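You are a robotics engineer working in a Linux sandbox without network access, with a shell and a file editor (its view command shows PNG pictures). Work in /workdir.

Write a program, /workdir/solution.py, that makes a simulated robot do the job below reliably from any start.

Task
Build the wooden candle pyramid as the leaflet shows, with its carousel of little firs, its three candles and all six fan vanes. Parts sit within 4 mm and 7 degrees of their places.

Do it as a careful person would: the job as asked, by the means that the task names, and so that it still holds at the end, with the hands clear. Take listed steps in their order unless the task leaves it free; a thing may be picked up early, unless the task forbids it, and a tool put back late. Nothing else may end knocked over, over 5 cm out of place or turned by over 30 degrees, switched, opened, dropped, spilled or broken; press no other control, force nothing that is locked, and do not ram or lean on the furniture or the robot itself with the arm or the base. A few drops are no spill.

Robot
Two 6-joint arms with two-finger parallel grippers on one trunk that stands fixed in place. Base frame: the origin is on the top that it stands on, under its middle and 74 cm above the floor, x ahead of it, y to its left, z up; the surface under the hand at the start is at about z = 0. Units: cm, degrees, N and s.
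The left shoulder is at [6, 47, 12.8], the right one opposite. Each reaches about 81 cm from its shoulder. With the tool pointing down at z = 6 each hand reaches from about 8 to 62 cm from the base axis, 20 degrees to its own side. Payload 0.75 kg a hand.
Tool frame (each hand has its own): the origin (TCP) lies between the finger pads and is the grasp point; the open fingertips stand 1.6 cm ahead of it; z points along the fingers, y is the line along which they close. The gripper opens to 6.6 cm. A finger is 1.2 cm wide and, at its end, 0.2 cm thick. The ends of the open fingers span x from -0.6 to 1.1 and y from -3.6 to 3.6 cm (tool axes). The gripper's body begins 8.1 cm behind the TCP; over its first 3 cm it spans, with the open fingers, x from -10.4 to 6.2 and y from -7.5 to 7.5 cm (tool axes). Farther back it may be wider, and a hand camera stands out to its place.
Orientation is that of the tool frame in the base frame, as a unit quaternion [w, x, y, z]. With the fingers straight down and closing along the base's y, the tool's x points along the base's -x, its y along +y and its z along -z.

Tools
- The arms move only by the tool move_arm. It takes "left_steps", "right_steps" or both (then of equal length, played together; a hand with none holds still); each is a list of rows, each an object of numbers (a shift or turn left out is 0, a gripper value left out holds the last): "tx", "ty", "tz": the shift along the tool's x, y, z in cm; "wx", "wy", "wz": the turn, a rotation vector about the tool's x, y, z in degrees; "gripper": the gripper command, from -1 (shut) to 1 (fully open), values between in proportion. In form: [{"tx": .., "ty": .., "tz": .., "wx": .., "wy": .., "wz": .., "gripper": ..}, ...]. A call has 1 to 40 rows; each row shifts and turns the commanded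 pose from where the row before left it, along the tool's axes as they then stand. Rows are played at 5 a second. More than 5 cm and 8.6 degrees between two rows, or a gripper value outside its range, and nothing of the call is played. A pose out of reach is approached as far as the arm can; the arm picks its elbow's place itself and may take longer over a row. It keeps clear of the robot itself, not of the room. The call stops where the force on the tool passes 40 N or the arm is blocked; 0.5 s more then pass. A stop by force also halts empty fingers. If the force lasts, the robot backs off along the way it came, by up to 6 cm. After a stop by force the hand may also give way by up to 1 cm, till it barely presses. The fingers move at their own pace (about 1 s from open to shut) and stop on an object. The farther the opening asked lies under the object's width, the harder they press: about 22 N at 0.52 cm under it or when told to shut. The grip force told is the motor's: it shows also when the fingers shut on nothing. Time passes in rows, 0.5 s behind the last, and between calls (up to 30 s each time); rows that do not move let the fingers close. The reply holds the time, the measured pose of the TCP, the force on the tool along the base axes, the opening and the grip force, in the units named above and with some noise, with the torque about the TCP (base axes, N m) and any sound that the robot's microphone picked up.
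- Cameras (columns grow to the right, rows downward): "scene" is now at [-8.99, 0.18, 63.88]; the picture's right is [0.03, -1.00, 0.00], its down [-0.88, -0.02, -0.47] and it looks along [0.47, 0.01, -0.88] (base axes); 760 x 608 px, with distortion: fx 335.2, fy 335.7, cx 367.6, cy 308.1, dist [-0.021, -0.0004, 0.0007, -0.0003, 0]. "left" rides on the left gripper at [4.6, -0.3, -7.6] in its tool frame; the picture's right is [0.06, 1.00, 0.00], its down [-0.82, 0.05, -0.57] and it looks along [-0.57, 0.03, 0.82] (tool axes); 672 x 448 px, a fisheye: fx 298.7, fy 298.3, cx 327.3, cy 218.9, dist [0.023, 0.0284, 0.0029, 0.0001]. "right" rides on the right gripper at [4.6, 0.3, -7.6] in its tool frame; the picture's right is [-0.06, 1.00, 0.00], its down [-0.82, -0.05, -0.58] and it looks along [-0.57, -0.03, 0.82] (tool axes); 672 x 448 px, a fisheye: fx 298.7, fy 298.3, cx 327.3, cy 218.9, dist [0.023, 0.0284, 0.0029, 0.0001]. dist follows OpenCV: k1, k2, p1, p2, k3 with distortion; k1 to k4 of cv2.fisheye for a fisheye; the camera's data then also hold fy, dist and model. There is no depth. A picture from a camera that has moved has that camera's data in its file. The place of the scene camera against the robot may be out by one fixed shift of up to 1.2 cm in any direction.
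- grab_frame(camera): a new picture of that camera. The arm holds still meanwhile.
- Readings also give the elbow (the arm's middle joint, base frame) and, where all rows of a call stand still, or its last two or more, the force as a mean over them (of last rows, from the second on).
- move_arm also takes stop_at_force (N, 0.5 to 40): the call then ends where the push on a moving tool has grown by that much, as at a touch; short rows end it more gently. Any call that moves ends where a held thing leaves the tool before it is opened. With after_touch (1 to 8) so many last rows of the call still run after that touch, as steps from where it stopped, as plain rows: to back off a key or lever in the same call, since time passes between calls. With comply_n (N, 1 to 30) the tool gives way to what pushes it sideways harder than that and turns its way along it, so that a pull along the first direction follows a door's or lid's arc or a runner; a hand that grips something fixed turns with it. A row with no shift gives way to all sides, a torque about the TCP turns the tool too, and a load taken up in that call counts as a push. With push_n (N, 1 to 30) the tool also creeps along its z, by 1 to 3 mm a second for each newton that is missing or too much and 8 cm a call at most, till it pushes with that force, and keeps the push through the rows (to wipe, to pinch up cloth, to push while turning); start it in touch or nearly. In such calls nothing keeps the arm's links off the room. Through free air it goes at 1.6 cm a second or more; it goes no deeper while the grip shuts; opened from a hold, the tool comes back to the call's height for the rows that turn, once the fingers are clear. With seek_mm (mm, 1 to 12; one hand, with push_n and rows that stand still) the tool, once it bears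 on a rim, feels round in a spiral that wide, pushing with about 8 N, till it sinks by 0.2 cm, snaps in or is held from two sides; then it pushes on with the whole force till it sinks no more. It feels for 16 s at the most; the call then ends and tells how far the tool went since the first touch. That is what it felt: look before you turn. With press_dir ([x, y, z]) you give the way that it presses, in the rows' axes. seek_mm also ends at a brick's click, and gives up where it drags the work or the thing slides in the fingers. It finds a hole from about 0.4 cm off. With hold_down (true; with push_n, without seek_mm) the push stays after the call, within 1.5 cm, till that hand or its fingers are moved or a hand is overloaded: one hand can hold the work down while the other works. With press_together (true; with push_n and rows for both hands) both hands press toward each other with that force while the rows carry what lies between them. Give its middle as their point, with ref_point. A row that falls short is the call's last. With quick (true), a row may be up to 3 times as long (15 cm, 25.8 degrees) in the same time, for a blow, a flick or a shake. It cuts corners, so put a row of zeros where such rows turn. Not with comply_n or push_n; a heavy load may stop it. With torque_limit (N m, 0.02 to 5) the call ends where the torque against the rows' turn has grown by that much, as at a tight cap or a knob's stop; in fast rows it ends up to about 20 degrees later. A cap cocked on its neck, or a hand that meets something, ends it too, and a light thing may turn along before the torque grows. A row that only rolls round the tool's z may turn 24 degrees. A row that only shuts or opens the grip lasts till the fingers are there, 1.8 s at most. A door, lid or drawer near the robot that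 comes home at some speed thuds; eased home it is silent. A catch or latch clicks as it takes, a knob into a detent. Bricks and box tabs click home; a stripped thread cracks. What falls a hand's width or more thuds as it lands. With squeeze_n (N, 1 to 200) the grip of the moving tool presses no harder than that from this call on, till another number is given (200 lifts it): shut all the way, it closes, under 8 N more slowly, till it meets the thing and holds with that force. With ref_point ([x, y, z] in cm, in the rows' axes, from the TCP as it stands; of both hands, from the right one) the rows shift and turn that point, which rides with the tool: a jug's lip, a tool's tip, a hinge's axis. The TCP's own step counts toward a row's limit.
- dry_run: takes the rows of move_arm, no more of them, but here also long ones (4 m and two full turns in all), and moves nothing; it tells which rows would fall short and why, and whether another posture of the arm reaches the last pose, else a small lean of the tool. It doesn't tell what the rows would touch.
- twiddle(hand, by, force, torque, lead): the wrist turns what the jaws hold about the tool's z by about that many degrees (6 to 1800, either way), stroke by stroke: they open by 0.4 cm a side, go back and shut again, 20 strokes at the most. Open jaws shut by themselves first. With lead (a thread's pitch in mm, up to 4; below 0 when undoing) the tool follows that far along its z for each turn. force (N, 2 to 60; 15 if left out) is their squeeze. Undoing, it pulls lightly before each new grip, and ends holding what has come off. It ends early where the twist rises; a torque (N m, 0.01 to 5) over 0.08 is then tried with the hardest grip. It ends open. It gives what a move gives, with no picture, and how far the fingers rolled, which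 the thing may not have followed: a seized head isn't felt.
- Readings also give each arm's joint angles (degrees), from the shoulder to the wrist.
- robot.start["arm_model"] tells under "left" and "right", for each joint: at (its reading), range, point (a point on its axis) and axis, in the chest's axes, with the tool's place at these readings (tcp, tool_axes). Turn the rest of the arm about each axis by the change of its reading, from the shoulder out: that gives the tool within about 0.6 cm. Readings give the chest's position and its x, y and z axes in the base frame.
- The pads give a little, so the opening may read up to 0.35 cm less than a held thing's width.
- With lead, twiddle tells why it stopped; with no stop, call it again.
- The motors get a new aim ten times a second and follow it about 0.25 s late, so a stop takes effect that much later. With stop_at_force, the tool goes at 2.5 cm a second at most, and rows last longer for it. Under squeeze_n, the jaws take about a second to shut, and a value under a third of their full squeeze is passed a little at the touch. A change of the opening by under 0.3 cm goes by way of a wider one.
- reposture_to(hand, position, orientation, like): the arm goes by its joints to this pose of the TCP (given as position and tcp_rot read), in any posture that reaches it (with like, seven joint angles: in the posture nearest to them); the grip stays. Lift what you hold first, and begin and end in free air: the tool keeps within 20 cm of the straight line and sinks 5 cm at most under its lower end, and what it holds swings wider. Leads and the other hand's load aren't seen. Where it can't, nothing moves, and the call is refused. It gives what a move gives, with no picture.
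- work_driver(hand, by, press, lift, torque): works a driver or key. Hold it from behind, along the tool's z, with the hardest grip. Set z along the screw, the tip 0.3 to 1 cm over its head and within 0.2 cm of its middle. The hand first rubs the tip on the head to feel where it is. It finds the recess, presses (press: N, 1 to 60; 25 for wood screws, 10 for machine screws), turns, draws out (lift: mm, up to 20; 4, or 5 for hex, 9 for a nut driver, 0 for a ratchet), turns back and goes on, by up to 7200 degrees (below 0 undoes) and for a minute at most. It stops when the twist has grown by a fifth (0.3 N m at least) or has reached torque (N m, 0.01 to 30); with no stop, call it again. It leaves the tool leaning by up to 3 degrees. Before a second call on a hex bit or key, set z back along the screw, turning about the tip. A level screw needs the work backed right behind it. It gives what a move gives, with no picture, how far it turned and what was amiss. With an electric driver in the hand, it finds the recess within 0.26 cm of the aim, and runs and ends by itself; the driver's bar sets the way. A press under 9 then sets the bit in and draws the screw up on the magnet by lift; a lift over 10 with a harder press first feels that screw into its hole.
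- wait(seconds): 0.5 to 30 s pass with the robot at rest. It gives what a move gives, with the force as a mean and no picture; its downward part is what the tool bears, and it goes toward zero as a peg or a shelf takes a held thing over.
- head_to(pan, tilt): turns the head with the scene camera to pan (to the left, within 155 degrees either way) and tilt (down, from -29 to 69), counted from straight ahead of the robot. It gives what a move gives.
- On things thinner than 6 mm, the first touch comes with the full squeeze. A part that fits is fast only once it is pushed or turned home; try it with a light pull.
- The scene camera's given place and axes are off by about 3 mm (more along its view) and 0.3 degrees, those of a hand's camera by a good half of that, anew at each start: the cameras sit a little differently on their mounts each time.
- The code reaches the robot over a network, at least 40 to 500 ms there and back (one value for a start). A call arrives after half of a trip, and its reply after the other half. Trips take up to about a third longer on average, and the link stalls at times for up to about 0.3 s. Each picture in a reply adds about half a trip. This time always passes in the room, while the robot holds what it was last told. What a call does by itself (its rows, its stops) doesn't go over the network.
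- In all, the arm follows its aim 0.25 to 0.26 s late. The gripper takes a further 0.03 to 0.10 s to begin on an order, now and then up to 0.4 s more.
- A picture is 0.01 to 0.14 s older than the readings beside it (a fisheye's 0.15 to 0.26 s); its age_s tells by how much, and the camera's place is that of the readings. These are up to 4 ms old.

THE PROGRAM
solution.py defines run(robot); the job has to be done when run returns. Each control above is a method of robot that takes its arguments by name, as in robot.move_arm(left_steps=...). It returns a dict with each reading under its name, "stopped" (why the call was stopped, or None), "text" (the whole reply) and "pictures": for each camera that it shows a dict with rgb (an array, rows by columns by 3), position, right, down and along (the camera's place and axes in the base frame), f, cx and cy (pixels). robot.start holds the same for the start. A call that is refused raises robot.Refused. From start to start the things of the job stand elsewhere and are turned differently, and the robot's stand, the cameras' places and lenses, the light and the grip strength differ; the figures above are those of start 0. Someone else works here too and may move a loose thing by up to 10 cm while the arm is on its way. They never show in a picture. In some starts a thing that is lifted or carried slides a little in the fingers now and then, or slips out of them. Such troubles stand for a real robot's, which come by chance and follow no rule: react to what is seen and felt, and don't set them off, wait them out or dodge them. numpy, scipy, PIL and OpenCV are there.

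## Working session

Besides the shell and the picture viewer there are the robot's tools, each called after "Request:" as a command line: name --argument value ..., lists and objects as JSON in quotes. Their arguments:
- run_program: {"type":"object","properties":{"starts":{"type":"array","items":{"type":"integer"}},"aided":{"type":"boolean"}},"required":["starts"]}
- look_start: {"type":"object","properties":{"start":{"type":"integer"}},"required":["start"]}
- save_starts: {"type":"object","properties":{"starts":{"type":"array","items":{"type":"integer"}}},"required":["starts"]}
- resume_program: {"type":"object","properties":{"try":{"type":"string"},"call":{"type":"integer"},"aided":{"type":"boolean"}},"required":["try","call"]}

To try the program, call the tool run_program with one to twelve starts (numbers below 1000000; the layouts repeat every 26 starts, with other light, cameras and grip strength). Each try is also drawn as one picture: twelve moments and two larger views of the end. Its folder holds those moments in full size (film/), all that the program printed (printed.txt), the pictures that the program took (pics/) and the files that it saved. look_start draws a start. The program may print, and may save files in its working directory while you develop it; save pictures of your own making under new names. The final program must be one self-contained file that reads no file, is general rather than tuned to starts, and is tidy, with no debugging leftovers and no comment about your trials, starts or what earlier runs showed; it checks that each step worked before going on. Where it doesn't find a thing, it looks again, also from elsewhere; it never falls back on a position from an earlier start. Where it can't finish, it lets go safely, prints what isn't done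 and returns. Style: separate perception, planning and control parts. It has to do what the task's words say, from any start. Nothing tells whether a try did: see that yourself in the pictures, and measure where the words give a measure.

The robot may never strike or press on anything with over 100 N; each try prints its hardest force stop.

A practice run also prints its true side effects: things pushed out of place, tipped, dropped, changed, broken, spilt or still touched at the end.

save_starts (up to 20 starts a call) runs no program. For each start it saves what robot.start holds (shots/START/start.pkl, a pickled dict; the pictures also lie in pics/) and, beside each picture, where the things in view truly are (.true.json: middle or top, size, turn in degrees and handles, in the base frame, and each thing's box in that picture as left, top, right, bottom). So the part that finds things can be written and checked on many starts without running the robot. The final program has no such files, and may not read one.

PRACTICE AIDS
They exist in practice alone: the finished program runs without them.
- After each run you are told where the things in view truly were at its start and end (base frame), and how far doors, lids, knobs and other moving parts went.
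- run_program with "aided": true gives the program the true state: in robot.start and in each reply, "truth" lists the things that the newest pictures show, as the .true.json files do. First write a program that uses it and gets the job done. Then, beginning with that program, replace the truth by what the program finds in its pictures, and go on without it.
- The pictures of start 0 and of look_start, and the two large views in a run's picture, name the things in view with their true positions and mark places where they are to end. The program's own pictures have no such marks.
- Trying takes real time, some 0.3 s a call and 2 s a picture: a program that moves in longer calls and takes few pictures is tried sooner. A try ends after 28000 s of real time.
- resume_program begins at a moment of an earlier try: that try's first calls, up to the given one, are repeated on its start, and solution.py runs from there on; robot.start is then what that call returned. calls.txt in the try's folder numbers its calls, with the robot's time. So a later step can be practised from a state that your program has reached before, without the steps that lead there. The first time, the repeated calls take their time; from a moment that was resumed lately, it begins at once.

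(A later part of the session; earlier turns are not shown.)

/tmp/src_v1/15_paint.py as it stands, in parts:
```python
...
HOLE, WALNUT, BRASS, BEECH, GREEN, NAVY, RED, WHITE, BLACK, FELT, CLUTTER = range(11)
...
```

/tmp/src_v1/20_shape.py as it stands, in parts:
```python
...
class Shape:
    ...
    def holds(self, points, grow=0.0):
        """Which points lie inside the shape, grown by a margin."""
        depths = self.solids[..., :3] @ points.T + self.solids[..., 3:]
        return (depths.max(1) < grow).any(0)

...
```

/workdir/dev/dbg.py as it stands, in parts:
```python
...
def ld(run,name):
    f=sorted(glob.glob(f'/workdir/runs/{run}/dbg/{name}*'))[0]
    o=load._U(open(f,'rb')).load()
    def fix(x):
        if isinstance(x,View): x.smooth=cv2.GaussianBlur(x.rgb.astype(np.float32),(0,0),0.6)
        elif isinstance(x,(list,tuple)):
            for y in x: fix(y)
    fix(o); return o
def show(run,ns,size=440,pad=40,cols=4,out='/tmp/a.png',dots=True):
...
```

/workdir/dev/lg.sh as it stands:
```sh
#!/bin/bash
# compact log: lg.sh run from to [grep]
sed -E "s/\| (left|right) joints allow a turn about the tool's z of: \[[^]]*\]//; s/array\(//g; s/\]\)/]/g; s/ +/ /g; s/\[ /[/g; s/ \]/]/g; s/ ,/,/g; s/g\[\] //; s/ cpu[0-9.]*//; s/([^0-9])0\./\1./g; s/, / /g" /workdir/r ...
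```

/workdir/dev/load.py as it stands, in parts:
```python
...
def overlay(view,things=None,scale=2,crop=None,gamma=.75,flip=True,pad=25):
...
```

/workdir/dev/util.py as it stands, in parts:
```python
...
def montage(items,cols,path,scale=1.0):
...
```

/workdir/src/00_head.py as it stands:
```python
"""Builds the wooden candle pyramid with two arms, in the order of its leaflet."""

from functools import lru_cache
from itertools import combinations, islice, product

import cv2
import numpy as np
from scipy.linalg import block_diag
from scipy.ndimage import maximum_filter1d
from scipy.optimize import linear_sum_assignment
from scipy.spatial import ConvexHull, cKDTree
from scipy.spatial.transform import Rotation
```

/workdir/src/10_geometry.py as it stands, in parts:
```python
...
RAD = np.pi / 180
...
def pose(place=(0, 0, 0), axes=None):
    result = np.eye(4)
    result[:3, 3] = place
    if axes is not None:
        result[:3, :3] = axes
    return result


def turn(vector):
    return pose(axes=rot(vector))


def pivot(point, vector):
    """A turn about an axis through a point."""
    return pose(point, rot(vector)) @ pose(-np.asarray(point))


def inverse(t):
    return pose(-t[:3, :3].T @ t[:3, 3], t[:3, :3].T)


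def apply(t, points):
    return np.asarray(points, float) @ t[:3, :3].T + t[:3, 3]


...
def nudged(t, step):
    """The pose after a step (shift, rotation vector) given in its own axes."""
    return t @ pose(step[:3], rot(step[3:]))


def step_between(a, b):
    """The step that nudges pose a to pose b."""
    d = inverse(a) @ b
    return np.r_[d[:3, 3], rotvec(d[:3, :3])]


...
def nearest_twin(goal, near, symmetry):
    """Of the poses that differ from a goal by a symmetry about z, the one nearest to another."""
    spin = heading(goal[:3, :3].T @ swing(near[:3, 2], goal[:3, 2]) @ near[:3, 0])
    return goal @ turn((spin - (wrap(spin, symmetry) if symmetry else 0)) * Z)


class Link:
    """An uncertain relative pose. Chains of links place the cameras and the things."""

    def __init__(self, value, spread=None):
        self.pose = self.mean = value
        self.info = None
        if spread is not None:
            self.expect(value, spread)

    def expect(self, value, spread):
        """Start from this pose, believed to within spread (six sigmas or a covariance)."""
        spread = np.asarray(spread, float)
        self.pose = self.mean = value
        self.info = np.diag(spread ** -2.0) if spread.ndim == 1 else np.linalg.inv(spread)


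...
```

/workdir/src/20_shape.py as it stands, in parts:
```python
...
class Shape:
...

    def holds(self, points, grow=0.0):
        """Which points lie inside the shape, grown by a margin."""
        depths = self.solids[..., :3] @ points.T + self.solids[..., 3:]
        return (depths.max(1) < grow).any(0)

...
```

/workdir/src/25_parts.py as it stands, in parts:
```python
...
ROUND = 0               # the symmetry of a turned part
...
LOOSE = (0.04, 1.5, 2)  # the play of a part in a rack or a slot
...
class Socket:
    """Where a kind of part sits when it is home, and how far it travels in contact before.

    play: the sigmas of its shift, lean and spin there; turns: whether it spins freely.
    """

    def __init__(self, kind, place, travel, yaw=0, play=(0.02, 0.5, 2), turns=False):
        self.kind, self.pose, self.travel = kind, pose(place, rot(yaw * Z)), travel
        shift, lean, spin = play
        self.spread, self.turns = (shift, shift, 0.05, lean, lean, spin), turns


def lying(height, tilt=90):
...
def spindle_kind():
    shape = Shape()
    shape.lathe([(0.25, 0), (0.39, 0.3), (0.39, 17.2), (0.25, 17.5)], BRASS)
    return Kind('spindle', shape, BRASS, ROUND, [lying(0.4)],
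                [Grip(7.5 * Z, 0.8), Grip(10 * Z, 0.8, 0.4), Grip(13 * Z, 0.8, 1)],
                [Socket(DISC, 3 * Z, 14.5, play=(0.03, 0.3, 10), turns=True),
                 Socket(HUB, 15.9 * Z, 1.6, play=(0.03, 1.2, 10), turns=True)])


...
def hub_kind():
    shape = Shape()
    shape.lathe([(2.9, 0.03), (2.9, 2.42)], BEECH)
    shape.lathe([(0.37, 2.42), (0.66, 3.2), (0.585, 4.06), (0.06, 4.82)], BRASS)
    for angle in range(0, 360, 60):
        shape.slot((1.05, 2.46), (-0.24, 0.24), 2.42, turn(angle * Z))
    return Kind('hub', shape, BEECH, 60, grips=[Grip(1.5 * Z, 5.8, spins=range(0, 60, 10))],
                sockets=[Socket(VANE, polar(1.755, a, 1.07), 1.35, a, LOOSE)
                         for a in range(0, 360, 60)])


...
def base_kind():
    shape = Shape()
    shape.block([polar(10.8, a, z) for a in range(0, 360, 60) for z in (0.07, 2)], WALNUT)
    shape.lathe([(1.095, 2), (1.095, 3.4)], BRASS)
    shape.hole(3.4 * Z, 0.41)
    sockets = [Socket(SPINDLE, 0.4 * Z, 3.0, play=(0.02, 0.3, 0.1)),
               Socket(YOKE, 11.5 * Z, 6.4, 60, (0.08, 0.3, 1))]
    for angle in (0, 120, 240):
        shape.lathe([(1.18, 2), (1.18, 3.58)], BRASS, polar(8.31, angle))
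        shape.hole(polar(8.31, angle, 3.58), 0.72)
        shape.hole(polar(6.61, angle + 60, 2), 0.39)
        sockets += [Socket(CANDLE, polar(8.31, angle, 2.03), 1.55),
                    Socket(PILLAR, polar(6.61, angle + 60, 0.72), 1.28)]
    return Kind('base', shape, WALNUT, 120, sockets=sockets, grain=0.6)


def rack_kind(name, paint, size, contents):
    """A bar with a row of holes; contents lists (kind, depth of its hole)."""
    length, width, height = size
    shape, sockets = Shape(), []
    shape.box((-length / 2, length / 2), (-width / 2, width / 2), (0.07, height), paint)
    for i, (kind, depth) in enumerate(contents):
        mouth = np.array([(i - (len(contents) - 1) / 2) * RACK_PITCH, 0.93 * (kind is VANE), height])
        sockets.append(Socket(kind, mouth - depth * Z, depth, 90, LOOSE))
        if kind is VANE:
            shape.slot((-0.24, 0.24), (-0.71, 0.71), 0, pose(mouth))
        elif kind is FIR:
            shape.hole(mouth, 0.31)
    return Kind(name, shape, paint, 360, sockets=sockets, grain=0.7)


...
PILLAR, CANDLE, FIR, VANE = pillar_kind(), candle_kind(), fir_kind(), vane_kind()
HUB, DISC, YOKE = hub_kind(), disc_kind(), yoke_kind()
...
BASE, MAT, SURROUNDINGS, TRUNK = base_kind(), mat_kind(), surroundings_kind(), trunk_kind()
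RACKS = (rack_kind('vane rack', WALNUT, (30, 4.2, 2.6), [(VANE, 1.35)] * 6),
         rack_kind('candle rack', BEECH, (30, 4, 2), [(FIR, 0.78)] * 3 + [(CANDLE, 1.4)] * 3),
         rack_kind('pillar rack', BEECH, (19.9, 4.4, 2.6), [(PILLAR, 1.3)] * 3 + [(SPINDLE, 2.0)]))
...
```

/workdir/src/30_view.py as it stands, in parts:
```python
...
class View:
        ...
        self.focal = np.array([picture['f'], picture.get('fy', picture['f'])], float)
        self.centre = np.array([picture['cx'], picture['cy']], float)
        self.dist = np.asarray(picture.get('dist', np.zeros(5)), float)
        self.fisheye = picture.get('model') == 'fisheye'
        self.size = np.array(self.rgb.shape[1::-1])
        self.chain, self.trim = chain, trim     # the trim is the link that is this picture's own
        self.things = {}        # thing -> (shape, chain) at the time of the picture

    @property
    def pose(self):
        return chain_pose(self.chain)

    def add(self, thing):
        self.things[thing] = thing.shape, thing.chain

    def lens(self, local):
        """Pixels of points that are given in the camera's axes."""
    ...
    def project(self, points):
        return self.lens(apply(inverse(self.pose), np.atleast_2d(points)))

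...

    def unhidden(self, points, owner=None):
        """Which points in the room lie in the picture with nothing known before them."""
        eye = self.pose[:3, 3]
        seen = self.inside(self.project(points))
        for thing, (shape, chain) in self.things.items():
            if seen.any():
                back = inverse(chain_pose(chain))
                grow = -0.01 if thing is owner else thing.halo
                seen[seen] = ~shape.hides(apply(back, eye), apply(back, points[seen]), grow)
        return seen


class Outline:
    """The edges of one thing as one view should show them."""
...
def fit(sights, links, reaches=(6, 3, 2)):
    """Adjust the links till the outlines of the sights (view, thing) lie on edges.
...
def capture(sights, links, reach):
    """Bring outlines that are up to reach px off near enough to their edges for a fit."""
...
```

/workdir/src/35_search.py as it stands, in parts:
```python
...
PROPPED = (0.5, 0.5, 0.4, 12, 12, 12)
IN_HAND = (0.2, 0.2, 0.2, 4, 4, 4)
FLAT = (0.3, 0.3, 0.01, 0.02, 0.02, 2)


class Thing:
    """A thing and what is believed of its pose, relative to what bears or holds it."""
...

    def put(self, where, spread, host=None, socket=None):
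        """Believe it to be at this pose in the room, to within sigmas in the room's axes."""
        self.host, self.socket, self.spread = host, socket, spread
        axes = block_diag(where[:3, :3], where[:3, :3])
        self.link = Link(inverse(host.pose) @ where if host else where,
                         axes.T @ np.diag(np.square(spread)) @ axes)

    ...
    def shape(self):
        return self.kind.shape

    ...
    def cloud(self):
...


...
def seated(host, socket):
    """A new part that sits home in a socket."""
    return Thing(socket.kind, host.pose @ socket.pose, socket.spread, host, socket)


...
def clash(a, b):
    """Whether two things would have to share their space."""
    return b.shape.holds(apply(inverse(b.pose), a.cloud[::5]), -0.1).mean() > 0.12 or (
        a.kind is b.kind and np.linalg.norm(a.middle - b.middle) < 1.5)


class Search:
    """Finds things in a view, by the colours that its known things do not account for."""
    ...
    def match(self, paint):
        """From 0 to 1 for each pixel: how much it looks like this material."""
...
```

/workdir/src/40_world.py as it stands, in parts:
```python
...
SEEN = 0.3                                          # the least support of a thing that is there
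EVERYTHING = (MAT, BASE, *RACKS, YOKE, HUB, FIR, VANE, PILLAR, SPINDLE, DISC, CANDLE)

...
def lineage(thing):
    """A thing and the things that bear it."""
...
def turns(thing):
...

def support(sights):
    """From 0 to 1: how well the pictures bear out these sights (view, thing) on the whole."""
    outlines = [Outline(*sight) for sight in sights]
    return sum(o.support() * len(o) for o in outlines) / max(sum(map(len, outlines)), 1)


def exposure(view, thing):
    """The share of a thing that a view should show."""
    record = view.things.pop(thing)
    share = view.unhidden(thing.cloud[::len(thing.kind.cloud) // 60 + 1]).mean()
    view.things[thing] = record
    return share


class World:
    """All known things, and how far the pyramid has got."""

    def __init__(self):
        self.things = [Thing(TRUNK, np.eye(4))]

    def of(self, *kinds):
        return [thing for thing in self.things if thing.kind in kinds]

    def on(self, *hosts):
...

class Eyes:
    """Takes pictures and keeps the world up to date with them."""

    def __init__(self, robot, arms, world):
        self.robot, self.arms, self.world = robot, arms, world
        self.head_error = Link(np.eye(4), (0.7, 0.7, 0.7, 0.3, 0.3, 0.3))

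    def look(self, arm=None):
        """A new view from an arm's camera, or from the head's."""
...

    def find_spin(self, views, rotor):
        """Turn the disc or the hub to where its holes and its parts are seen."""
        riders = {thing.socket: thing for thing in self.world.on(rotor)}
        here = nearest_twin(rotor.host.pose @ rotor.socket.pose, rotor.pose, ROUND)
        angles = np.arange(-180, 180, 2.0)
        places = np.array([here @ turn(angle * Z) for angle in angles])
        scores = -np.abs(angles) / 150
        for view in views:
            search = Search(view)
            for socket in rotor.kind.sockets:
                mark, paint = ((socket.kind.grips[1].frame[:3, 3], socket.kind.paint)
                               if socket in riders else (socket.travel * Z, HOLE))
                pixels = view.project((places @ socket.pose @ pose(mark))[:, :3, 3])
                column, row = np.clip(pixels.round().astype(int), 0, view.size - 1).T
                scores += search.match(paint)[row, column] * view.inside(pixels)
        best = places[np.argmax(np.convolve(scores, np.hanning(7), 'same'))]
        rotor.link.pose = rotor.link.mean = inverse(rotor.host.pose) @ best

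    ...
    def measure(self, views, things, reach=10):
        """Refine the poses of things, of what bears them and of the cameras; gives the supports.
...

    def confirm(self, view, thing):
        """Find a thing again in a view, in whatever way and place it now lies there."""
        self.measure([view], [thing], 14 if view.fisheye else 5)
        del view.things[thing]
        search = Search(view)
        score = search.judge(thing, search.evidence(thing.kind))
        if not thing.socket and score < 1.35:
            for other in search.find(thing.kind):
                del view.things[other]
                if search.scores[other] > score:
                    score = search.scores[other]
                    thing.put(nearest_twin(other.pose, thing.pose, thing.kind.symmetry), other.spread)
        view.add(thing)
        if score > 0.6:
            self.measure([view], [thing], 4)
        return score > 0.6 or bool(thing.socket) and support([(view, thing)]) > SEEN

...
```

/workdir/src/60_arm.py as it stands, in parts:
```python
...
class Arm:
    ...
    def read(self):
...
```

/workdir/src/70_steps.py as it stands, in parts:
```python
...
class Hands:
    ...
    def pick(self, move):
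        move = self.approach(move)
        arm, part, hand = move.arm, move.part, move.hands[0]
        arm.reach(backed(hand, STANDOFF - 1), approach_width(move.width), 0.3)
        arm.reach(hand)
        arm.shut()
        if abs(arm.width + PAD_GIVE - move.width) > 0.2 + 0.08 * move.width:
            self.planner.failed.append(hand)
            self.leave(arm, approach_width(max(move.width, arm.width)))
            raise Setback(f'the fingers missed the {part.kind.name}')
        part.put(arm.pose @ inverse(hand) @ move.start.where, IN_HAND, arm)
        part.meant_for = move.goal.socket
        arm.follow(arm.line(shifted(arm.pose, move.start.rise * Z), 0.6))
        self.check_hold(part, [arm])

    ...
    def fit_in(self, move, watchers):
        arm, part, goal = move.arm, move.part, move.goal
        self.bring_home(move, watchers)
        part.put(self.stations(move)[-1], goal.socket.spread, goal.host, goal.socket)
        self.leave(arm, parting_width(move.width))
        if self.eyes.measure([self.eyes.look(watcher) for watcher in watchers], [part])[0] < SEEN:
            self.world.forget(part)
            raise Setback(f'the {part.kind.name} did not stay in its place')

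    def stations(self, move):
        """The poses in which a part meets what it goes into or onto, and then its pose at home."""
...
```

View /tmp/a.png

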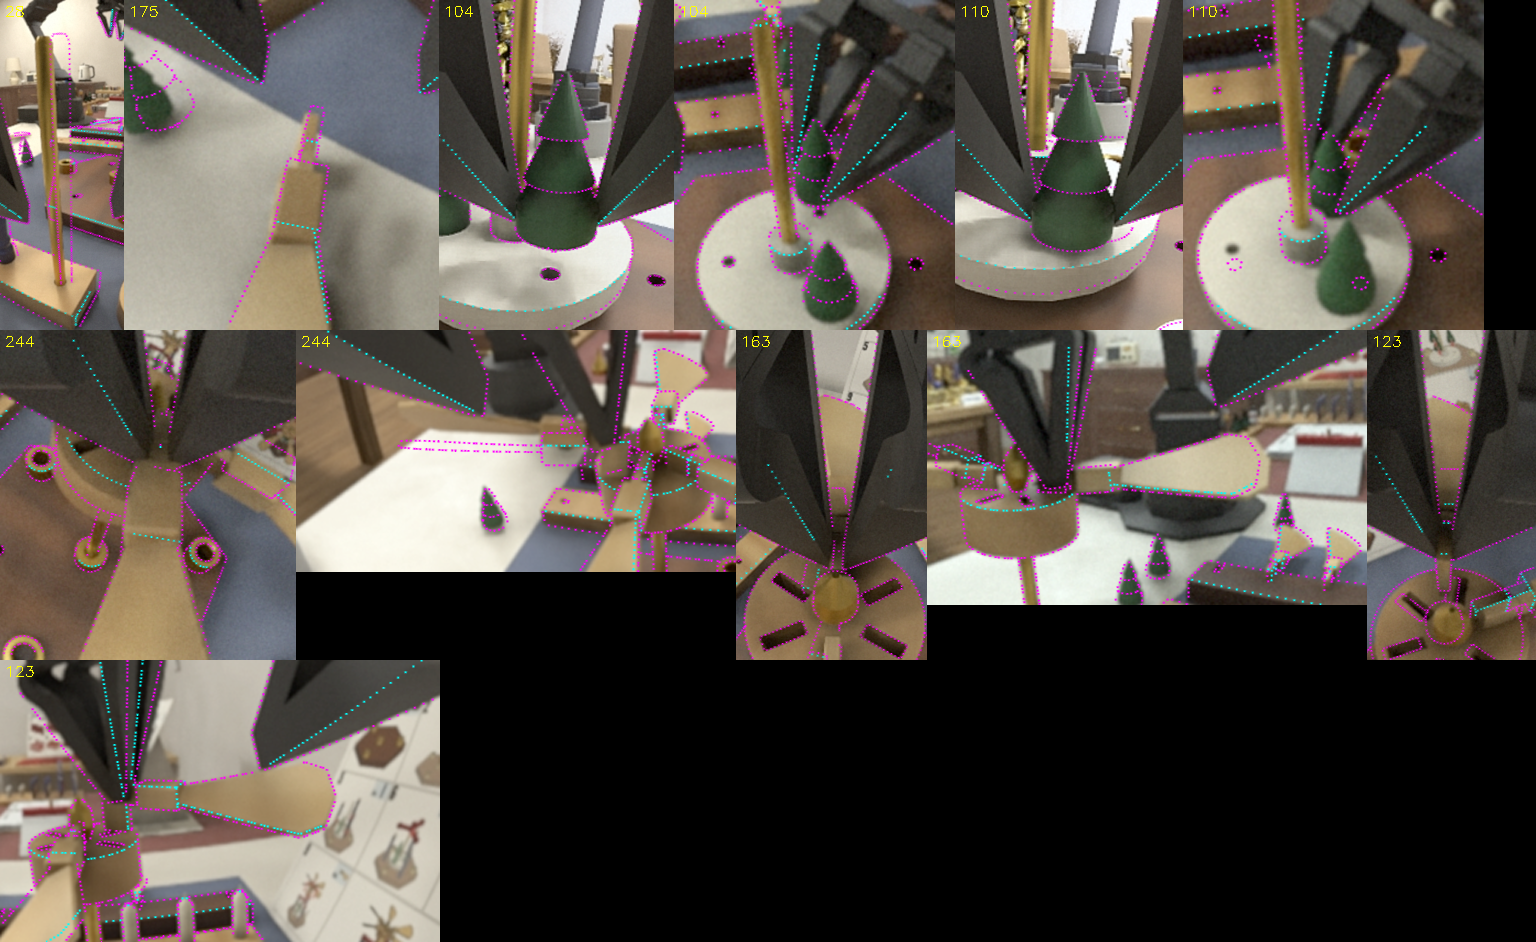

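```bash
cd /workdir; f(){ echo "-- $1"; dev/lg.sh 009_start$1 $2 $3 'measure|rel |settled|delivery|watch|VARI' | sed -E "s/ trims.*//; s/@\[[^]]*\]//g; s/\[([0-9]+) [0-9]+s\]/\1/; s/measure|'|tilt//g" | awk '{printf "%s; ", $0}' | cut -c1-${4:-2200}; echo; }; f 1 172 221; f 10 335 427; f 6 172 241 1800
```

```text
-- 1
175  [vane 2.0 yaw89 .77]; 175 delivery vane 2.0 yaw89 left w.48 cost .76 to [30.7 6.57 17.05] q [[-61. 33. 54. 5. 91. -32.]]; 177 watch 2 [20.19 -1.03 24.9]; 179  [vane 8.1 yaw152 .53 hub .1 yaw79 .29]; 179 rel 2 [-.88 -1.18 1.56 -3.44 7.66 -46.76]; 180 settled [-. .12 .12]; 182  [vane 3.0 yaw-161 .46 hub 1.5 yaw59 .35]; 182 rel 2 [-.29 .78 .09 2.98 -2.97 20.13]; 185 settled [.06 .04 .04]; 187  [vane 2.1 yaw178 .39 hub 2.9 yaw53 .45]; 187 rel 2 [.2 .03 .34 .08 -3.67 5.86]; 188 settled [.1 .1 -.03]; 190  [vane 6.6 yaw173 .63 hub 1.9 yaw46 .52]; 190 rel 2 [.15 .02 .67 -.97 5.12 7.01]; 191 settled [-.11 -.04 -.03]; 193  [vane 2.3 yaw166 .61 hub 2.6 yaw54 .59]; 193 rel 2 [-.2 -.4 .34 .47 .12 -8.43]; 194 settled [.08 .04 .01]; 196  [vane 3.1 yaw174 .39 hub .5 yaw48 .60]; 196 rel 2 [.31 .31 .37 -1.74 -2.15 5.94]; 197 settled [.05 -.05 .01]; 199  [vane 3.4 yaw168 .50 hub 2.2 yaw50 .62]; 199 rel 2 [-.1 -.03 .47 4.54 1.06 -2.4]; 200 settled [-.02 .03 -.05]; 202  [vane 4.9 yaw171 .43 hub 1.7 yaw49 .61]; 202 rel 2 [.02 -.04 .54 -3.33 .1 2.08]; 203 settled [-.03 -. -.01]; 205  [vane 2.6 yaw168 .49 hub .8 yaw43 .53]; 205 rel 2 [.04 .43 .57 2.17 2.19 4.84]; 206 settled [-.04 .01 .04]; 208  [vane 3.6 yaw164 .58 hub 1.7 yaw49 .60]; 208 rel 2 [-.24 -.45 .29 -2.12 -.52 -5.39]; 209 settled [-.05 -.05 .05]; 211  [vane 1.9 yaw168 .51 hub 1.0 yaw48 .61]; 211 rel 2 [.1 .21 .5 2.8 .2 -.11]; 213 settled [. .01 -.01]; 213 rel 2 [. .01 .46 .1 -.29 .19]; 215 VARIANT vane 2 w .48 from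 [. .01 .46 .1 -.29 .19] to [.14 . -.02 1.52 1.58 -.6]; 217  [vane 5.5 yaw168 .65 hub 3.6 yaw53 .62]; 217 rel 2 [-.18 -.08 .08 -3.62 1.34 -4.65]; 221 settled [-.05 -.08 .19]; 

-- 10
340  [vane 32.4 yaw-8 .66]; 340  [vane 32.6 yaw-8 .67]; 346  [vane 32.6 yaw-9 .65]; 346 delivery vane 32.6 yaw-9 left w.49 cost 2.06 to [44.89 45.08 .2] RELAY q [[-. 33. 88. -5. 66. 11.]]; 348  [vane 7.8 yaw-10 .59]; 352  [vane 11.2 yaw-9 .32]; 352  [vane 32.0 yaw-8 .66]; 358  [vane 32.6 yaw-8 .63]; 358  [vane 32.7 yaw-8 .63]; 363  [vane 34.2 yaw-8 .69]; 363 delivery vane 34.2 yaw-8 left w.49 cost 1.51 to [31.31 6.44 17.2] q [[-59. 40. 43. 3. 101. -86.]]; 365 watch 2 [39.39 -4.24 25.07]; 367  [vane 5.4 yaw28 .60 hub 4.6 yaw-34 .58]; 367 rel 2 [.3 .07 .79 .86 -.32 2.24]; 370 settled [.07 -. .09]; 370 rel 2 [-.06 .03 .37 .01 -.16 .04]; 371 VARIANT vane 2 w .49 from [-.06 .03 .37 .01 -.16 .04] to [-.04 .02 -.64 .15 -.08 .04]; 373  [vane 4.0 yaw26 .67 hub 4.9 yaw97 .47]; 373 rel 2 [-2.94 -1.26 -.67 -.02 1.39 -131.66]; 377 settled [-1.74 -.15 -.49]; 379  [vane 4.7 yaw115 .53 hub 2.1 yaw98 .26]; 379 rel 2 [-1.26 -.78 .83 -3.19 .7 -43.4]; 382 settled [-1.47 -.19 -.42]; 384  [vane 4.1 yaw115 .52 hub 1.6 yaw82 .28]; 384 rel 2 [-1.33 -.42 1.1 -3.36 -2.65 -27.3]; 387 settled [-1.33 .44 -.67]; 389  [vane 4.9 yaw115 .53 hub 2.7 yaw77 .25]; 389 rel 2 [-1.29 -.35 .9 -5.53 -4.52 -21.65]; 392 settled [-1.18 .49 -.35]; 394  [vane 3.2 yaw115 .53 hub .5 yaw77 .24]; 394 rel 2 [-1.15 -.43 .85 -3.19 -1.49 -21.05]; 397 settled [-1.15 .45 -.37]; 399  [vane 2.3 yaw116 .55 hub 2.2 yaw81 .24]; 399 rel 2 [-1.35 -.46 1. -2.29 -3.78 -24.53]; 402 settled [-1.31 .39 -.47]; 404  [vane 2.1 yaw116 .53 hub 1.9 yaw80 .24]; 404 rel 2 [-1.32 -.46 .92 -2.56 -3.02 -23.88]; 407 settled [-1.26 .4 -.43]; 409  [vane 2.7 yaw117 .52 hub 1.5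 yaw79 .23]; 409 rel 2 [-1.09 -.53 .62 -2.43 -.82 -21.61]; 412 settled [-1.3 .19 -.14]; 414  [vane 2.4 yaw117 .47 hub 1.0 yaw80 .23]; 414 rel 2 [-1.11 -.74 .64 -2.42 -1.64 -23.03]; 417 settled [-1.43 . -.15]; 419  [vane 2.3 yaw118 .59 hub .8 yaw78 .21]; 419 rel 2 [-1.09 -1.05 .57 .2 -1.51 -20.45]; 422 settled [-1.5 -.16 -.08]; 424  [vane 2.0 yaw118 .54 hub 4.4 yaw84 .38]; 424 rel 2 [-1.1 -1.44 .52 5.04 -.06 -26.52]; 427 settled [-1.87 -.66 -.12]; 

-- 6
174  [vane 36.5 yaw-179 .78]; 174 delivery vane 36.5 yaw-179 left w.46 cost 1.73 to [39.14 43.99 .2] RELAY q [[-13. 20. 109. 14. 53. -89.]]; 176  [vane 9.4 yaw-112 .81]; 180  [vane 2.9 yaw-113 .49]; 180  [vane 33.0 yaw-112 .75]; 182  [vane 33.3 yaw-111 .76]; 182  [vane 33.5 yaw-111 .76]; 187  [vane 34.5 yaw-111 .83]; 187 delivery vane 34.5 yaw-111 left w.46 cost 1.07 to [18.71 6.7 17.08] q [[-72. 24. 66. -1. 90. 18.]]; 188 watch 2 [30.06 -2.87 25.15]; 190  [vane .4 yaw90 .54 hub .8 yaw32 .52]; 190 rel 2 [-1.34 1.62 1.08 -.28 .27 57.76]; 192 settled [-.07 .06 .09]; 194  [vane .4 yaw32 .50 hub 4.1 yaw16 .51]; 194 rel 2 [-.27 .58 .39 -3.94 -.11 15.53]; 195 settled [-.05 .03 .1]; 197  [vane 4.3 yaw16 .50 hub 4.2 yaw-1 .53]; 197 rel 2 [-.02 .54 .33 .08 -1.58 17.75]; 198 settled [-.08 -.13 -.09]; 200  [vane 6.1 yaw-0 .52 hub 3.8 yaw-24 .44]; 200 rel 2 [-.29 .69 .68 -1.28 4.31 23.81]; 201 settled [.07 -.02 .03]; 203  [vane 3.4 yaw-24 .61 hub 1.9 yaw-88 .40]; 203 rel 2 [-.87 1.68 .36 -.19 1.9 63.24]; 206 settled [-.09 -.22 -.06]; 208  [vane 4.4 yaw-71 .38 hub 2.2 yaw-86 .42]; 208 rel 2 [-.13 .41 .23 3.75 -2.11 15.26]; 211 settled [-.17 -.15 .14]; 213  [vane 3.5 yaw-71 .61 hub 3.5 yaw-110 .35]; 213 rel 2 [-.4 .75 .32 .37 -.1 38.36]; 216 settled [-.68 -.09 .06]; 218  [vane 1.9 yaw-72 .40 hub 4.5 yaw-129 .46]; 218 rel 2 [-.62 1.38 .55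 -1.73 -2.08 56.83]; 221 settled [-1.21 .4 -.29]; 223  [vane 3.8 yaw-73 .41 hub 4.5 yaw-99 .50]; 223 rel 2 [.01 .63 .66 -.84 .18 26.22]; 226 settled [.6 .57 -.21]; 228  [vane 6.0 yaw-75 .40 hub 1.2 yaw-92 .69]; 228 rel 2 [.64 -1.05 .68 5.98 -2.35 17.11]; 231 settled [1.2 .56 -.16]; 233  [vane 6.5 yaw-75 .47 hub 1.2 yaw-92 .71]; 233 rel 2 [.42 -1.21 .56 6.15 1.12 17.39]; 236 settled [1.64 .58 -.04]; 238  [vane 6.2 yaw-75 .45 hub 1.2 yaw-92 .70]; 238 re
```

```bash
cd /workdir/dev; OMP_NUM_THREADS=1 python3 dbg.py 009_start6 167 190 194 197 1:168 1:179 1:193 1:202 10:373 size=400 pad=80 cols=4
```

```text
167 [0.53]
190 [0.55 0.63]
194 [0.5  0.36]
197 [0.51 0.33]
168 [0.5]
179 [0.62 0.25]
193 [0.6  0.61]
202 [0.43 0.59]
373 [0.66 0.5 ]
```

View /tmp/a.png

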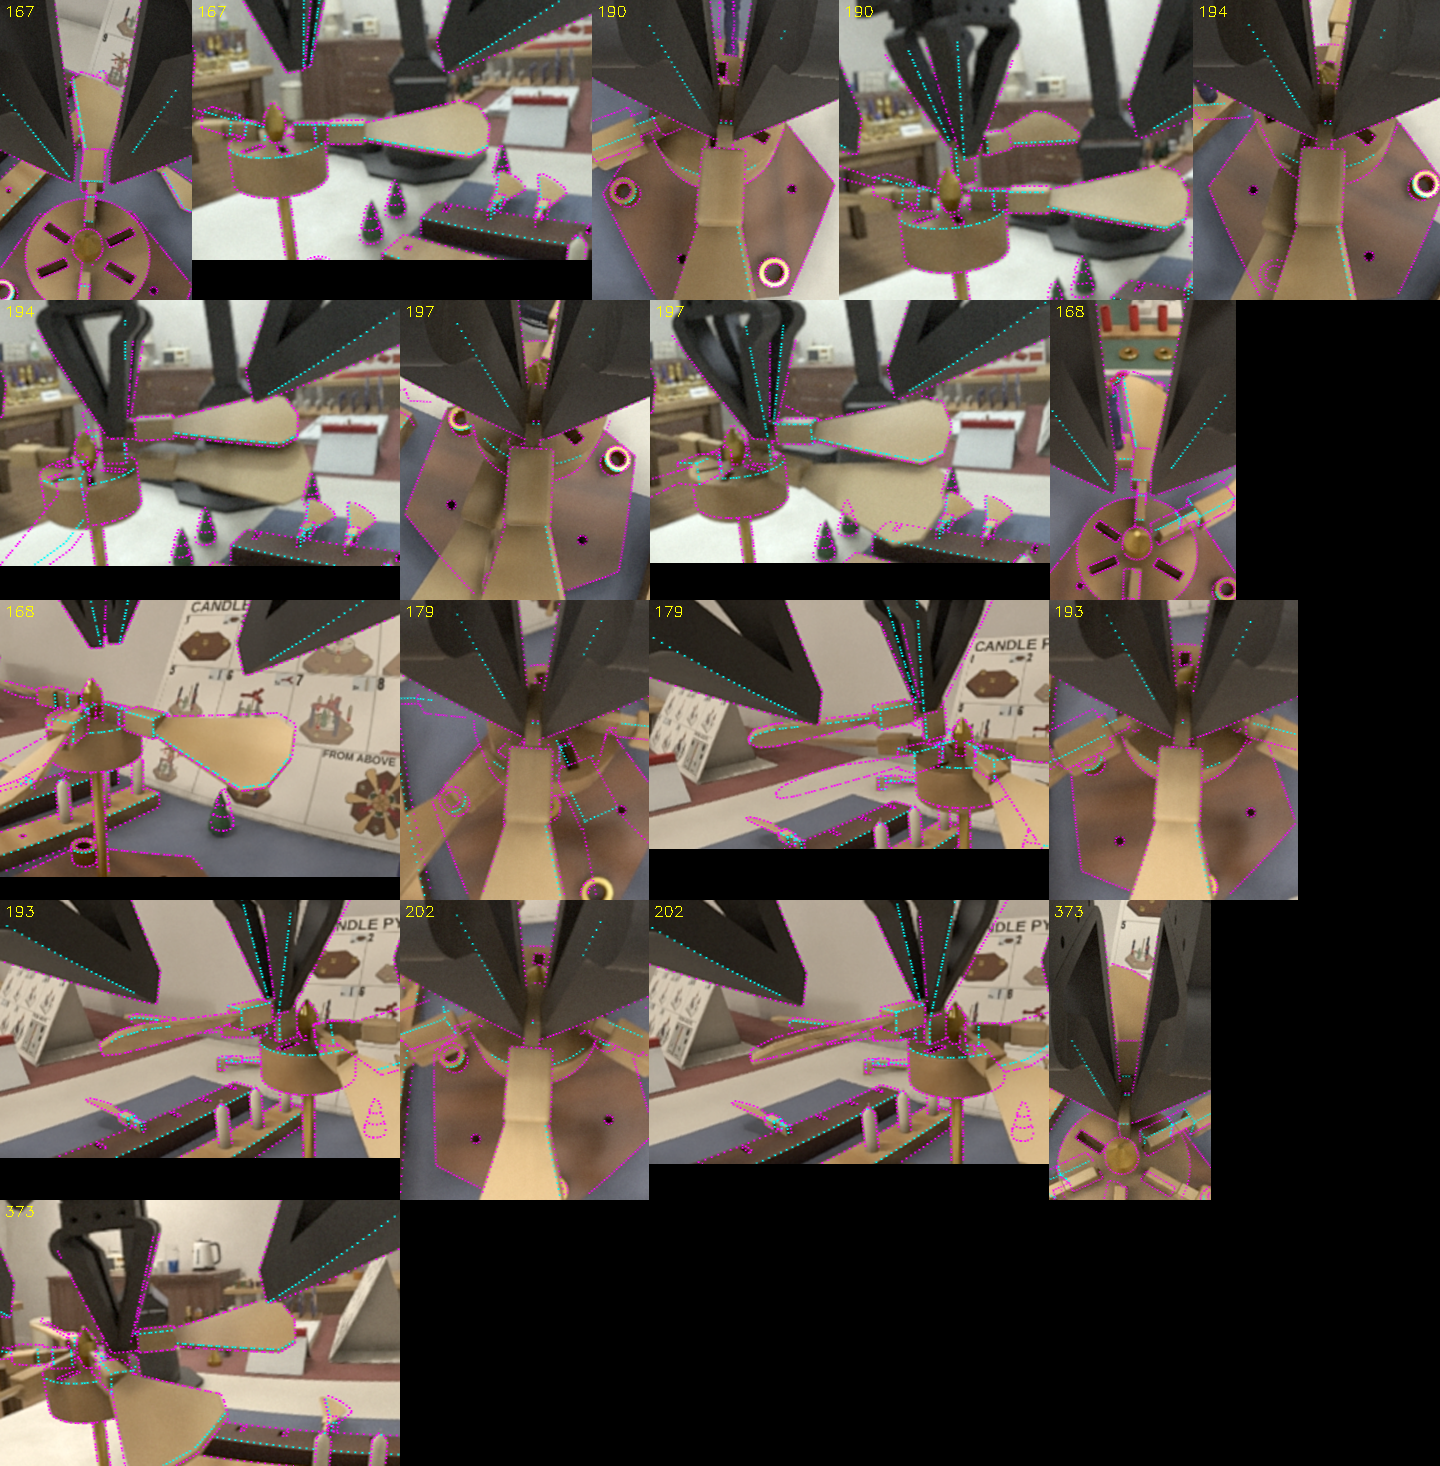

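```bash
cd /workdir; cat > dev/ed.py <<'E'
def sub(f,a,b,n=1):
    f='/workdir/src/'+f if '/' not in f else f
    s=open(f).read(); assert s.count(a)>=1,(f,a); assert n==0 or s.count(a)==1,('many',f,a); open(f,'w').write(s.replace(a,b))
def cut(f,a,b,new):
    f='/workdir/src/'+f if '/' not in f else f
    s=open(f).read(); i=s.index(a); j=s.index(b,i) if b else len(s); open(f,'w').write(s[:i]+new+s[j:])
E
cd dev; python3 - <<'E'
from ed import *
sub('10_geometry.py','''class Link:''','''def covariance(spread, about, where):
    """For steps in the axes of one pose, the covariance of six sigmas that hold about another."""
    seen = inverse(where) @ about
    carry = block_diag(seen[:3, :3], seen[:3, :3])
    carry[:3, 3:] = np.cross(seen[:3, 3], seen[:3, :3].T).T * RAD
    return carry @ np.diag(np.square(spread)) @ carry.T


class Link:''')
sub('20_shape.py','''    def holds(self, points, grow=0.0):
        """Which points lie inside the shape, grown by a margin."""
        depths = self.solids[..., :3] @ points.T + self.solids[..., 3:]
        return (depths.max(1) < grow).any(0)''','''    def distances(self, points):
        """About how far points lie outside the shape; negative inside it."""
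        return (self.solids[..., :3] @ points.T + self.solids[..., 3:]).max(1).min(0)''')
sub('35_search.py','''b.shape.holds(apply(inverse(b.pose), a.cloud[::5]), -0.1).mean()''','''(b.shape.distances(apply(inverse(b.pose), a.cloud[::5])) < -0.1).mean()''')
sub('35_search.py','''IN_HAND = (0.2, 0.2, 0.2, 4, 4, 4)
FLAT = (0.3, 0.3, 0.01, 0.02, 0.02, 2)
''','''FLAT = (0.3, 0.3, 0.01, 0.02, 0.02, 2)
PADS = pose((0.33, 0, 1))                   # where the fingers hold, in the tool's axes
IN_HAND = (0.25, 0.03, 0.25, 1, 6, 1)       # sigmas of a held part, along and about those axes
''')
cut('35_search.py','    def put(self','    @property','''    def put(self, where, spread, host=None, socket=None, about=None):
        """Believe it to be at this pose in the room, to within sigmas in the room's or given axes."""
        self.host, self.socket, self.spread = host, socket, spread
        if about is None:
            about = pose(apply(where, min(socket.travel, 2) / 2 * Z if socket else 0 * Z))
        self.link = Link(inverse(host.pose) @ where if host else where,
                         covariance(spread, about, where))

''')
sub('35_search.py','host.pose @ socket.pose, socket.spread','host.pose @ socket.pose @ socket.droop, socket.spread')
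sub('25_parts.py','''    play: the sigmas of its shift, lean and spin there; turns: whether it spins freely.''','''    play: the sigmas of its shift, lean and spin there; turns: whether it spins freely;
    droop: by how much it tips under its own weight.''')
sub('25_parts.py','''play=(0.02, 0.5, 2), turns=False):''','''play=(0.02, 0.5, 2), turns=False, droop=0):''')
sub('25_parts.py','''lean, lean, spin), turns
''','''lean, lean, spin), turns
        self.droop = pivot(travel / 2 * Z, droop * Y)
''')
sub('25_parts.py','''Socket(HUB, 15.9 * Z, 1.6, play=(0.03, 1.2, 10), turns=True)''','''Socket(HUB, 15.6 * Z, 1.9, play=(0.03, 3, 10), turns=True)''')
sub('25_parts.py','''1.35, a, LOOSE)''','''1.35, a, (0.02, 1, 0.7), droop=2.6)''')
sub('25_parts.py','''depth, 90, LOOSE))''','''depth, 90, LOOSE, droop=3.5 * (kind is VANE)))''')
sub('25_parts.py','''play=(0.02, 0.3, 0.1))''','''play=(0.02, 0.7, 0.1))''')
sub('70_steps.py','''move.start.where, IN_HAND, arm)''','''move.start.where, IN_HAND, arm, about=arm.pose @ PADS)''')
sub('70_steps.py','''part.put(self.stations(move)[-1], goal''','''part.put(self.stations(move)[-1] @ goal.socket.droop, goal''')
sub('40_world.py','''def exposure(''','''def appraise(sights):
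    """How much edge these sights explain beyond chance, and those that are poorly borne out."""
    marks = [(len(o), o.support()) for o in (Outline(*sight) for sight in sights)]
    return (sum(count * (mark - SEEN) for count, mark in marks if count > 5),
            [sight for sight, (count, mark) in zip(sights, marks) if count > 20 and mark < GOOD])


def snapshot(links):
    return {link: (link.pose, link.mean) for link in links}


def restore(state):
    for link, (link.pose, link.mean) in state.items():
        pass


def exposure(''')
sub('40_world.py','''    for link, (link.pose, link.mean) in state.items():
        pass
''','''    for link in state:
        link.pose, link.mean = state[link]
''')
sub('40_world.py','''EVERYTHING =''','''GOOD = 0.52                                         # the support of a thing that is well fitted
EVERYTHING =''')
sub('40_world.py','''class Eyes:''','''class Measurement:
    """Fits things, all that bears them, and the cameras, to views of one moment."""

    def __init__(self, world, views, things):
        self.world, self.views, self.things = world, views, things
        self.family = list(dict.fromkeys(member for thing in things for member in lineage(thing)))
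        self.riders = [thing for thing in world.on(*filter(turns, self.family))]
        self.frame = [thing for thing in self.family if thing not in self.riders]
        self.trims = [view.trim for view in views]
        self.links = [thing.link for thing in self.frame] + self.trims
        self.all_links = self.links + [thing.link for thing in self.riders]
        self.sights = list(product(views, self.frame + self.riders))

    def aim(self, view, reach):
        """Lay a view on the things that stand still."""
        still = dict.fromkeys(self.world.of(BASE, MAT, *RACKS) + [
            thing for thing in self.frame if thing.host and not is_held(thing)])
        capture(list(product([view], still)), [view.trim], reach)
        fit(list(product([view], still)), [view.trim], (5, 3))

    def refine(self):
        fit(list(product(self.views, self.frame)), self.links, (6, 3))
        if self.riders:
            fit(self.sights, self.links, (8, 4))
        fit(self.sights, self.all_links, (3, 2))

    def spins(self, rotor):
        """The turns of the disc or the hub at which its holes and its parts seem to be."""
        riders = {thing.socket: thing for thing in self.world.on(rotor)}
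        angles = np.arange(-180, 180, 2.0) * (1 if riders else rotor.kind.symmetry / 360)
        places, scores = np.array([rotor.pose @ turn(angle * Z) for angle in angles]), 0
        for view in self.views:
            search = Search(view)
            for socket in rotor.kind.sockets:
                mark, paint = ((socket.kind.shape.middle, socket.kind.paint)
                               if socket in riders else ((socket.travel + 0.1) * Z, HOLE))
                points = (places @ socket.pose @ pose(mark))[:, :3, 3]
                column, row = np.clip(view.project(points).round().astype(int), 0, view.size - 1).T
                scores += (search.match(paint)[row, column] - 0.5) * view.unhidden(points, rotor, riders.values())
        scores = gaussian_filter1d(scores, 1.5, mode='wrap') - np.abs(angles) / 150
        peaks = np.nonzero(scores == maximum_filter1d(scores, 9, mode='wrap'))[0]
        return angles[peaks[np.argsort(-scores[peaks])[:6]]]

    def doubts(self, view, thing):
        """Tries out, one at each turn, the reasons why a view may not bear a thing out."""
        thing = thing.host if thing in self.riders else thing
        link, own = thing.link, [(view, member) for member in [thing] + self.riders * turns(thing)]
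        if turns(thing):
            for spin in (-6, 6, *self.spins(thing)):
                link.pose, link.mean = link.pose @ turn(spin * Z), link.mean @ turn(spin * Z)
                yield
        elif thing in self.things:
            for swivel in (0, -7, 7, -15, 15, -26, 26) if is_held(thing) else (0,):
                link.pose, link.mean = pivot(PADS[:3, 3], swivel * Y) @ (link.pose, link.mean)
                yield capture(own, [link], 22)
        yield capture(own, [view.trim], 16)

    def run(self, reach):
        for view in self.views:
            self.aim(view, reach)
        for thing in self.things:
            if not thing.host and thing.kind is not BASE:
                capture([(self.views[0], thing)], [thing.link], reach)
        self.refine()
        (merit, poor), best, tried = appraise(self.sights), snapshot(self.all_links), set()
        while untried := [sight for sight in poor if self.subject(sight) not in tried]:
            sight, start = untried[0], best
            tried.add(self.subject(sight))
            for _ in self.doubts(*sight):
                self.refine()
                result = appraise(self.sights)
                if result[0] > merit + 5:
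                    (merit, poor), best = result, snapshot(self.all_links)
                if self.subject(sight) not in map(self.subject, poor):
                    break
                restore(start)
            restore(best)
        self.adopt()

    def subject(self, sight):
        view, thing = sight
        return thing.host if thing in self.riders else thing if turns(thing) else sight

    def adopt(self):
        """Expect each thing where it is now, in so far as it is free to move."""
        for thing in self.frame:
            link = thing.link
            if is_held(thing):
                slid = step_between(PADS, link.pose @ inverse(link.mean) @ PADS) * (1, 0, 1, 0, 1, 0)
                link.mean = nudged(PADS, slid) @ inverse(PADS) @ link.mean
            elif turns(thing):
                link.mean = nearest_twin(link.mean, link.pose, ROUND)
            elif not thing.host:
                link.mean = link.pose


class Eyes:''')
sub('40_world.py','''def support(''','''def is_held(thing):
    return bool(thing.host) and not isinstance(thing.host, Thing)


def support(''')
cut('40_world.py','    def find_spin(','    def confirm(','''    def measure(self, views, things, reach=12):
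        """Refine the poses of things in views of one moment; gives their supports."""
        Measurement(self.world, views, things).run(reach)
        return [support([(view, thing) for view in views]) for thing in things]

''')
cut('40_world.py','def exposure(','class World','''def exposure(view, thing):
    """The share of a thing that a view should show."""
    return view.unhidden(thing.cloud[::len(thing.kind.cloud) // 60 + 1], ignored=[thing]).mean()


''')
sub('30_view.py','def unhidden(self, points, owner=None):','def unhidden(self, points, owner=None, ignored=()):')
sub('30_view.py','if seen.any():','if seen.any() and thing not in ignored:')
sub('00_head.py','import maximum_filter1d','import gaussian_filter1d, maximum_filter1d')
sub('/workdir/dev/dbg.py','''    fix(o); return o''','''    fix(o)
    if run[:3]=='009' and isinstance(o,tuple) and isinstance(o[0],Eyes):
        for t in o[0].world.things:
            if is_held(t): t.link.info=np.linalg.inv(covariance(IN_HAND,PADS,t.link.pose))
            elif t.socket: t.link.info=Thing(t.kind,t.pose,t.socket.spread,t.host,t.socket).link.info; t.link.mean=t.link.mean@t.socket.droop
    return o''')
E
time OMP_NUM_THREADS=1 python3 dbg.py 009_start3 28 7:110 2:244 6:163 2:123 5:152 1:404 6:190 1:179 10:373 size=400 pad=70 cols=4
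```

```text
28 True
110 [0.72 0.57]
244 [0.58 0.65]
163 [0.5  0.77]
123 [0.5  0.77]
152 [0.72]
404 [0.53]
190 [0.55 0.7 ]
179 [0.65 0.75]
373 [0.67 0.58]
real	0m54.444s
user	0m53.035s
sys	0m0.200s
```

View /tmp/a.png

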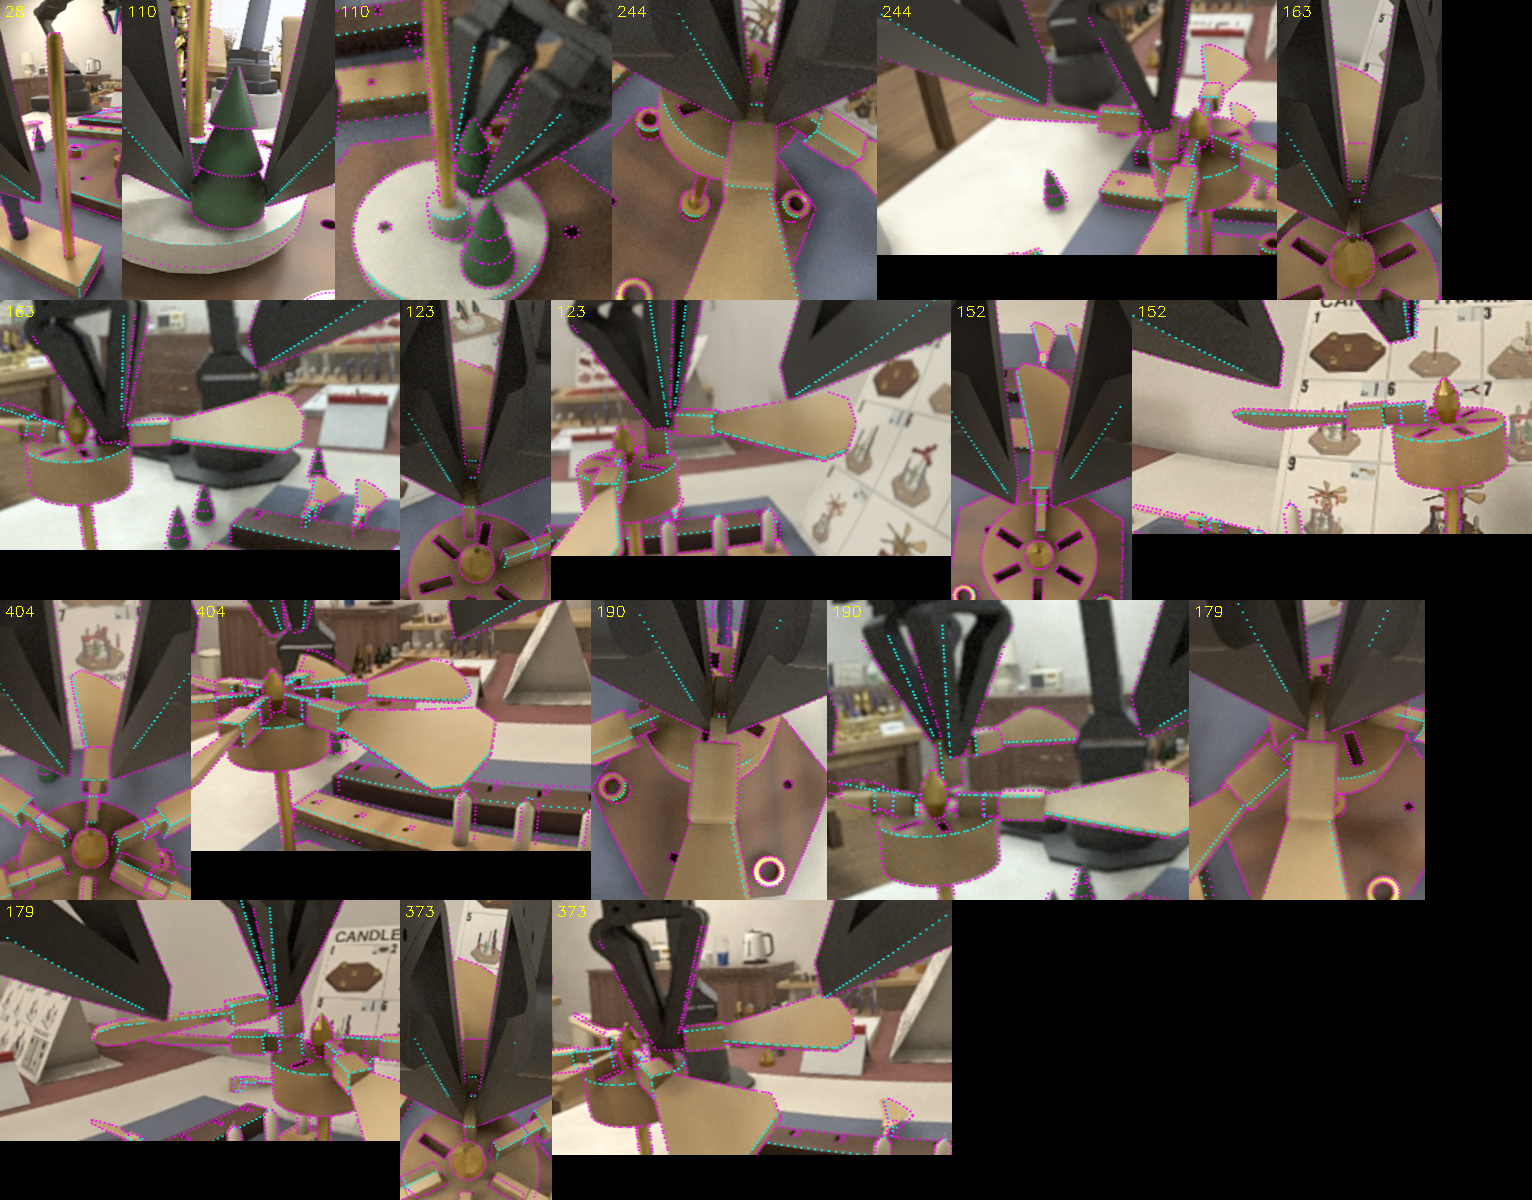

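```bash
cd /workdir/dev; cat > t23.py <<'E'
from dbg import *
ims=[]
for r,n in (('7',104),('7',110),('7',59),('0',74),('0',85),('7',79)):
    E,vs,ts,a=ld('009_start'+r,'%04d_measure'%n); E.measure(vs,ts); d=E.world.of(DISC)[0]
    for v in vs:
        ims.append((n,overlay(v,[d],400,d,pad=20))); print(n,'%.2f'%support([(v,d)]),step_between(np.eye(4),v.trim.pose))
montage(ims,4,'/tmp/a.png')
E
OMP_NUM_THREADS=1 python3 t23.py
```

```text
104 0.52 [ 0.03 -0.01  0.    0.02 -0.22  0.06]
104 0.69 [ 0.02  0.    0.02 -0.08 -0.13 -0.03]
110 0.45 [-0.02 -0.03  0.    0.09  0.1  -0.09]
110 0.65 [ 0.03 -0.03  0.01 -0.03 -0.19  0.06]
59 0.42 [ 0.08 -0.01  0.02 -0.   -0.49 -0.02]
59 0.54 [-0.04  0.02 -0.02  0.15 -0.12 -0.21]
74 0.43 [ 0.04 -0.07 -0.1   0.01 -0.29 -0.18]
74 0.53 [ 0.08  0.06 -0.07  0.22  0.08 -0.27]
85 0.66 [ 0.07  0.01 -0.01  0.11 -0.02 -0.19]
85 0.00 [ 0.07  0.04  0.02  0.04  0.06 -0.1 ]
79 0.64 [ 0.03 -0.03  0.    0.18 -0.13  0.02]
79 0.67 [ 0.03  0.04 -0.03 -0.2  -0.18 -0.03]
```

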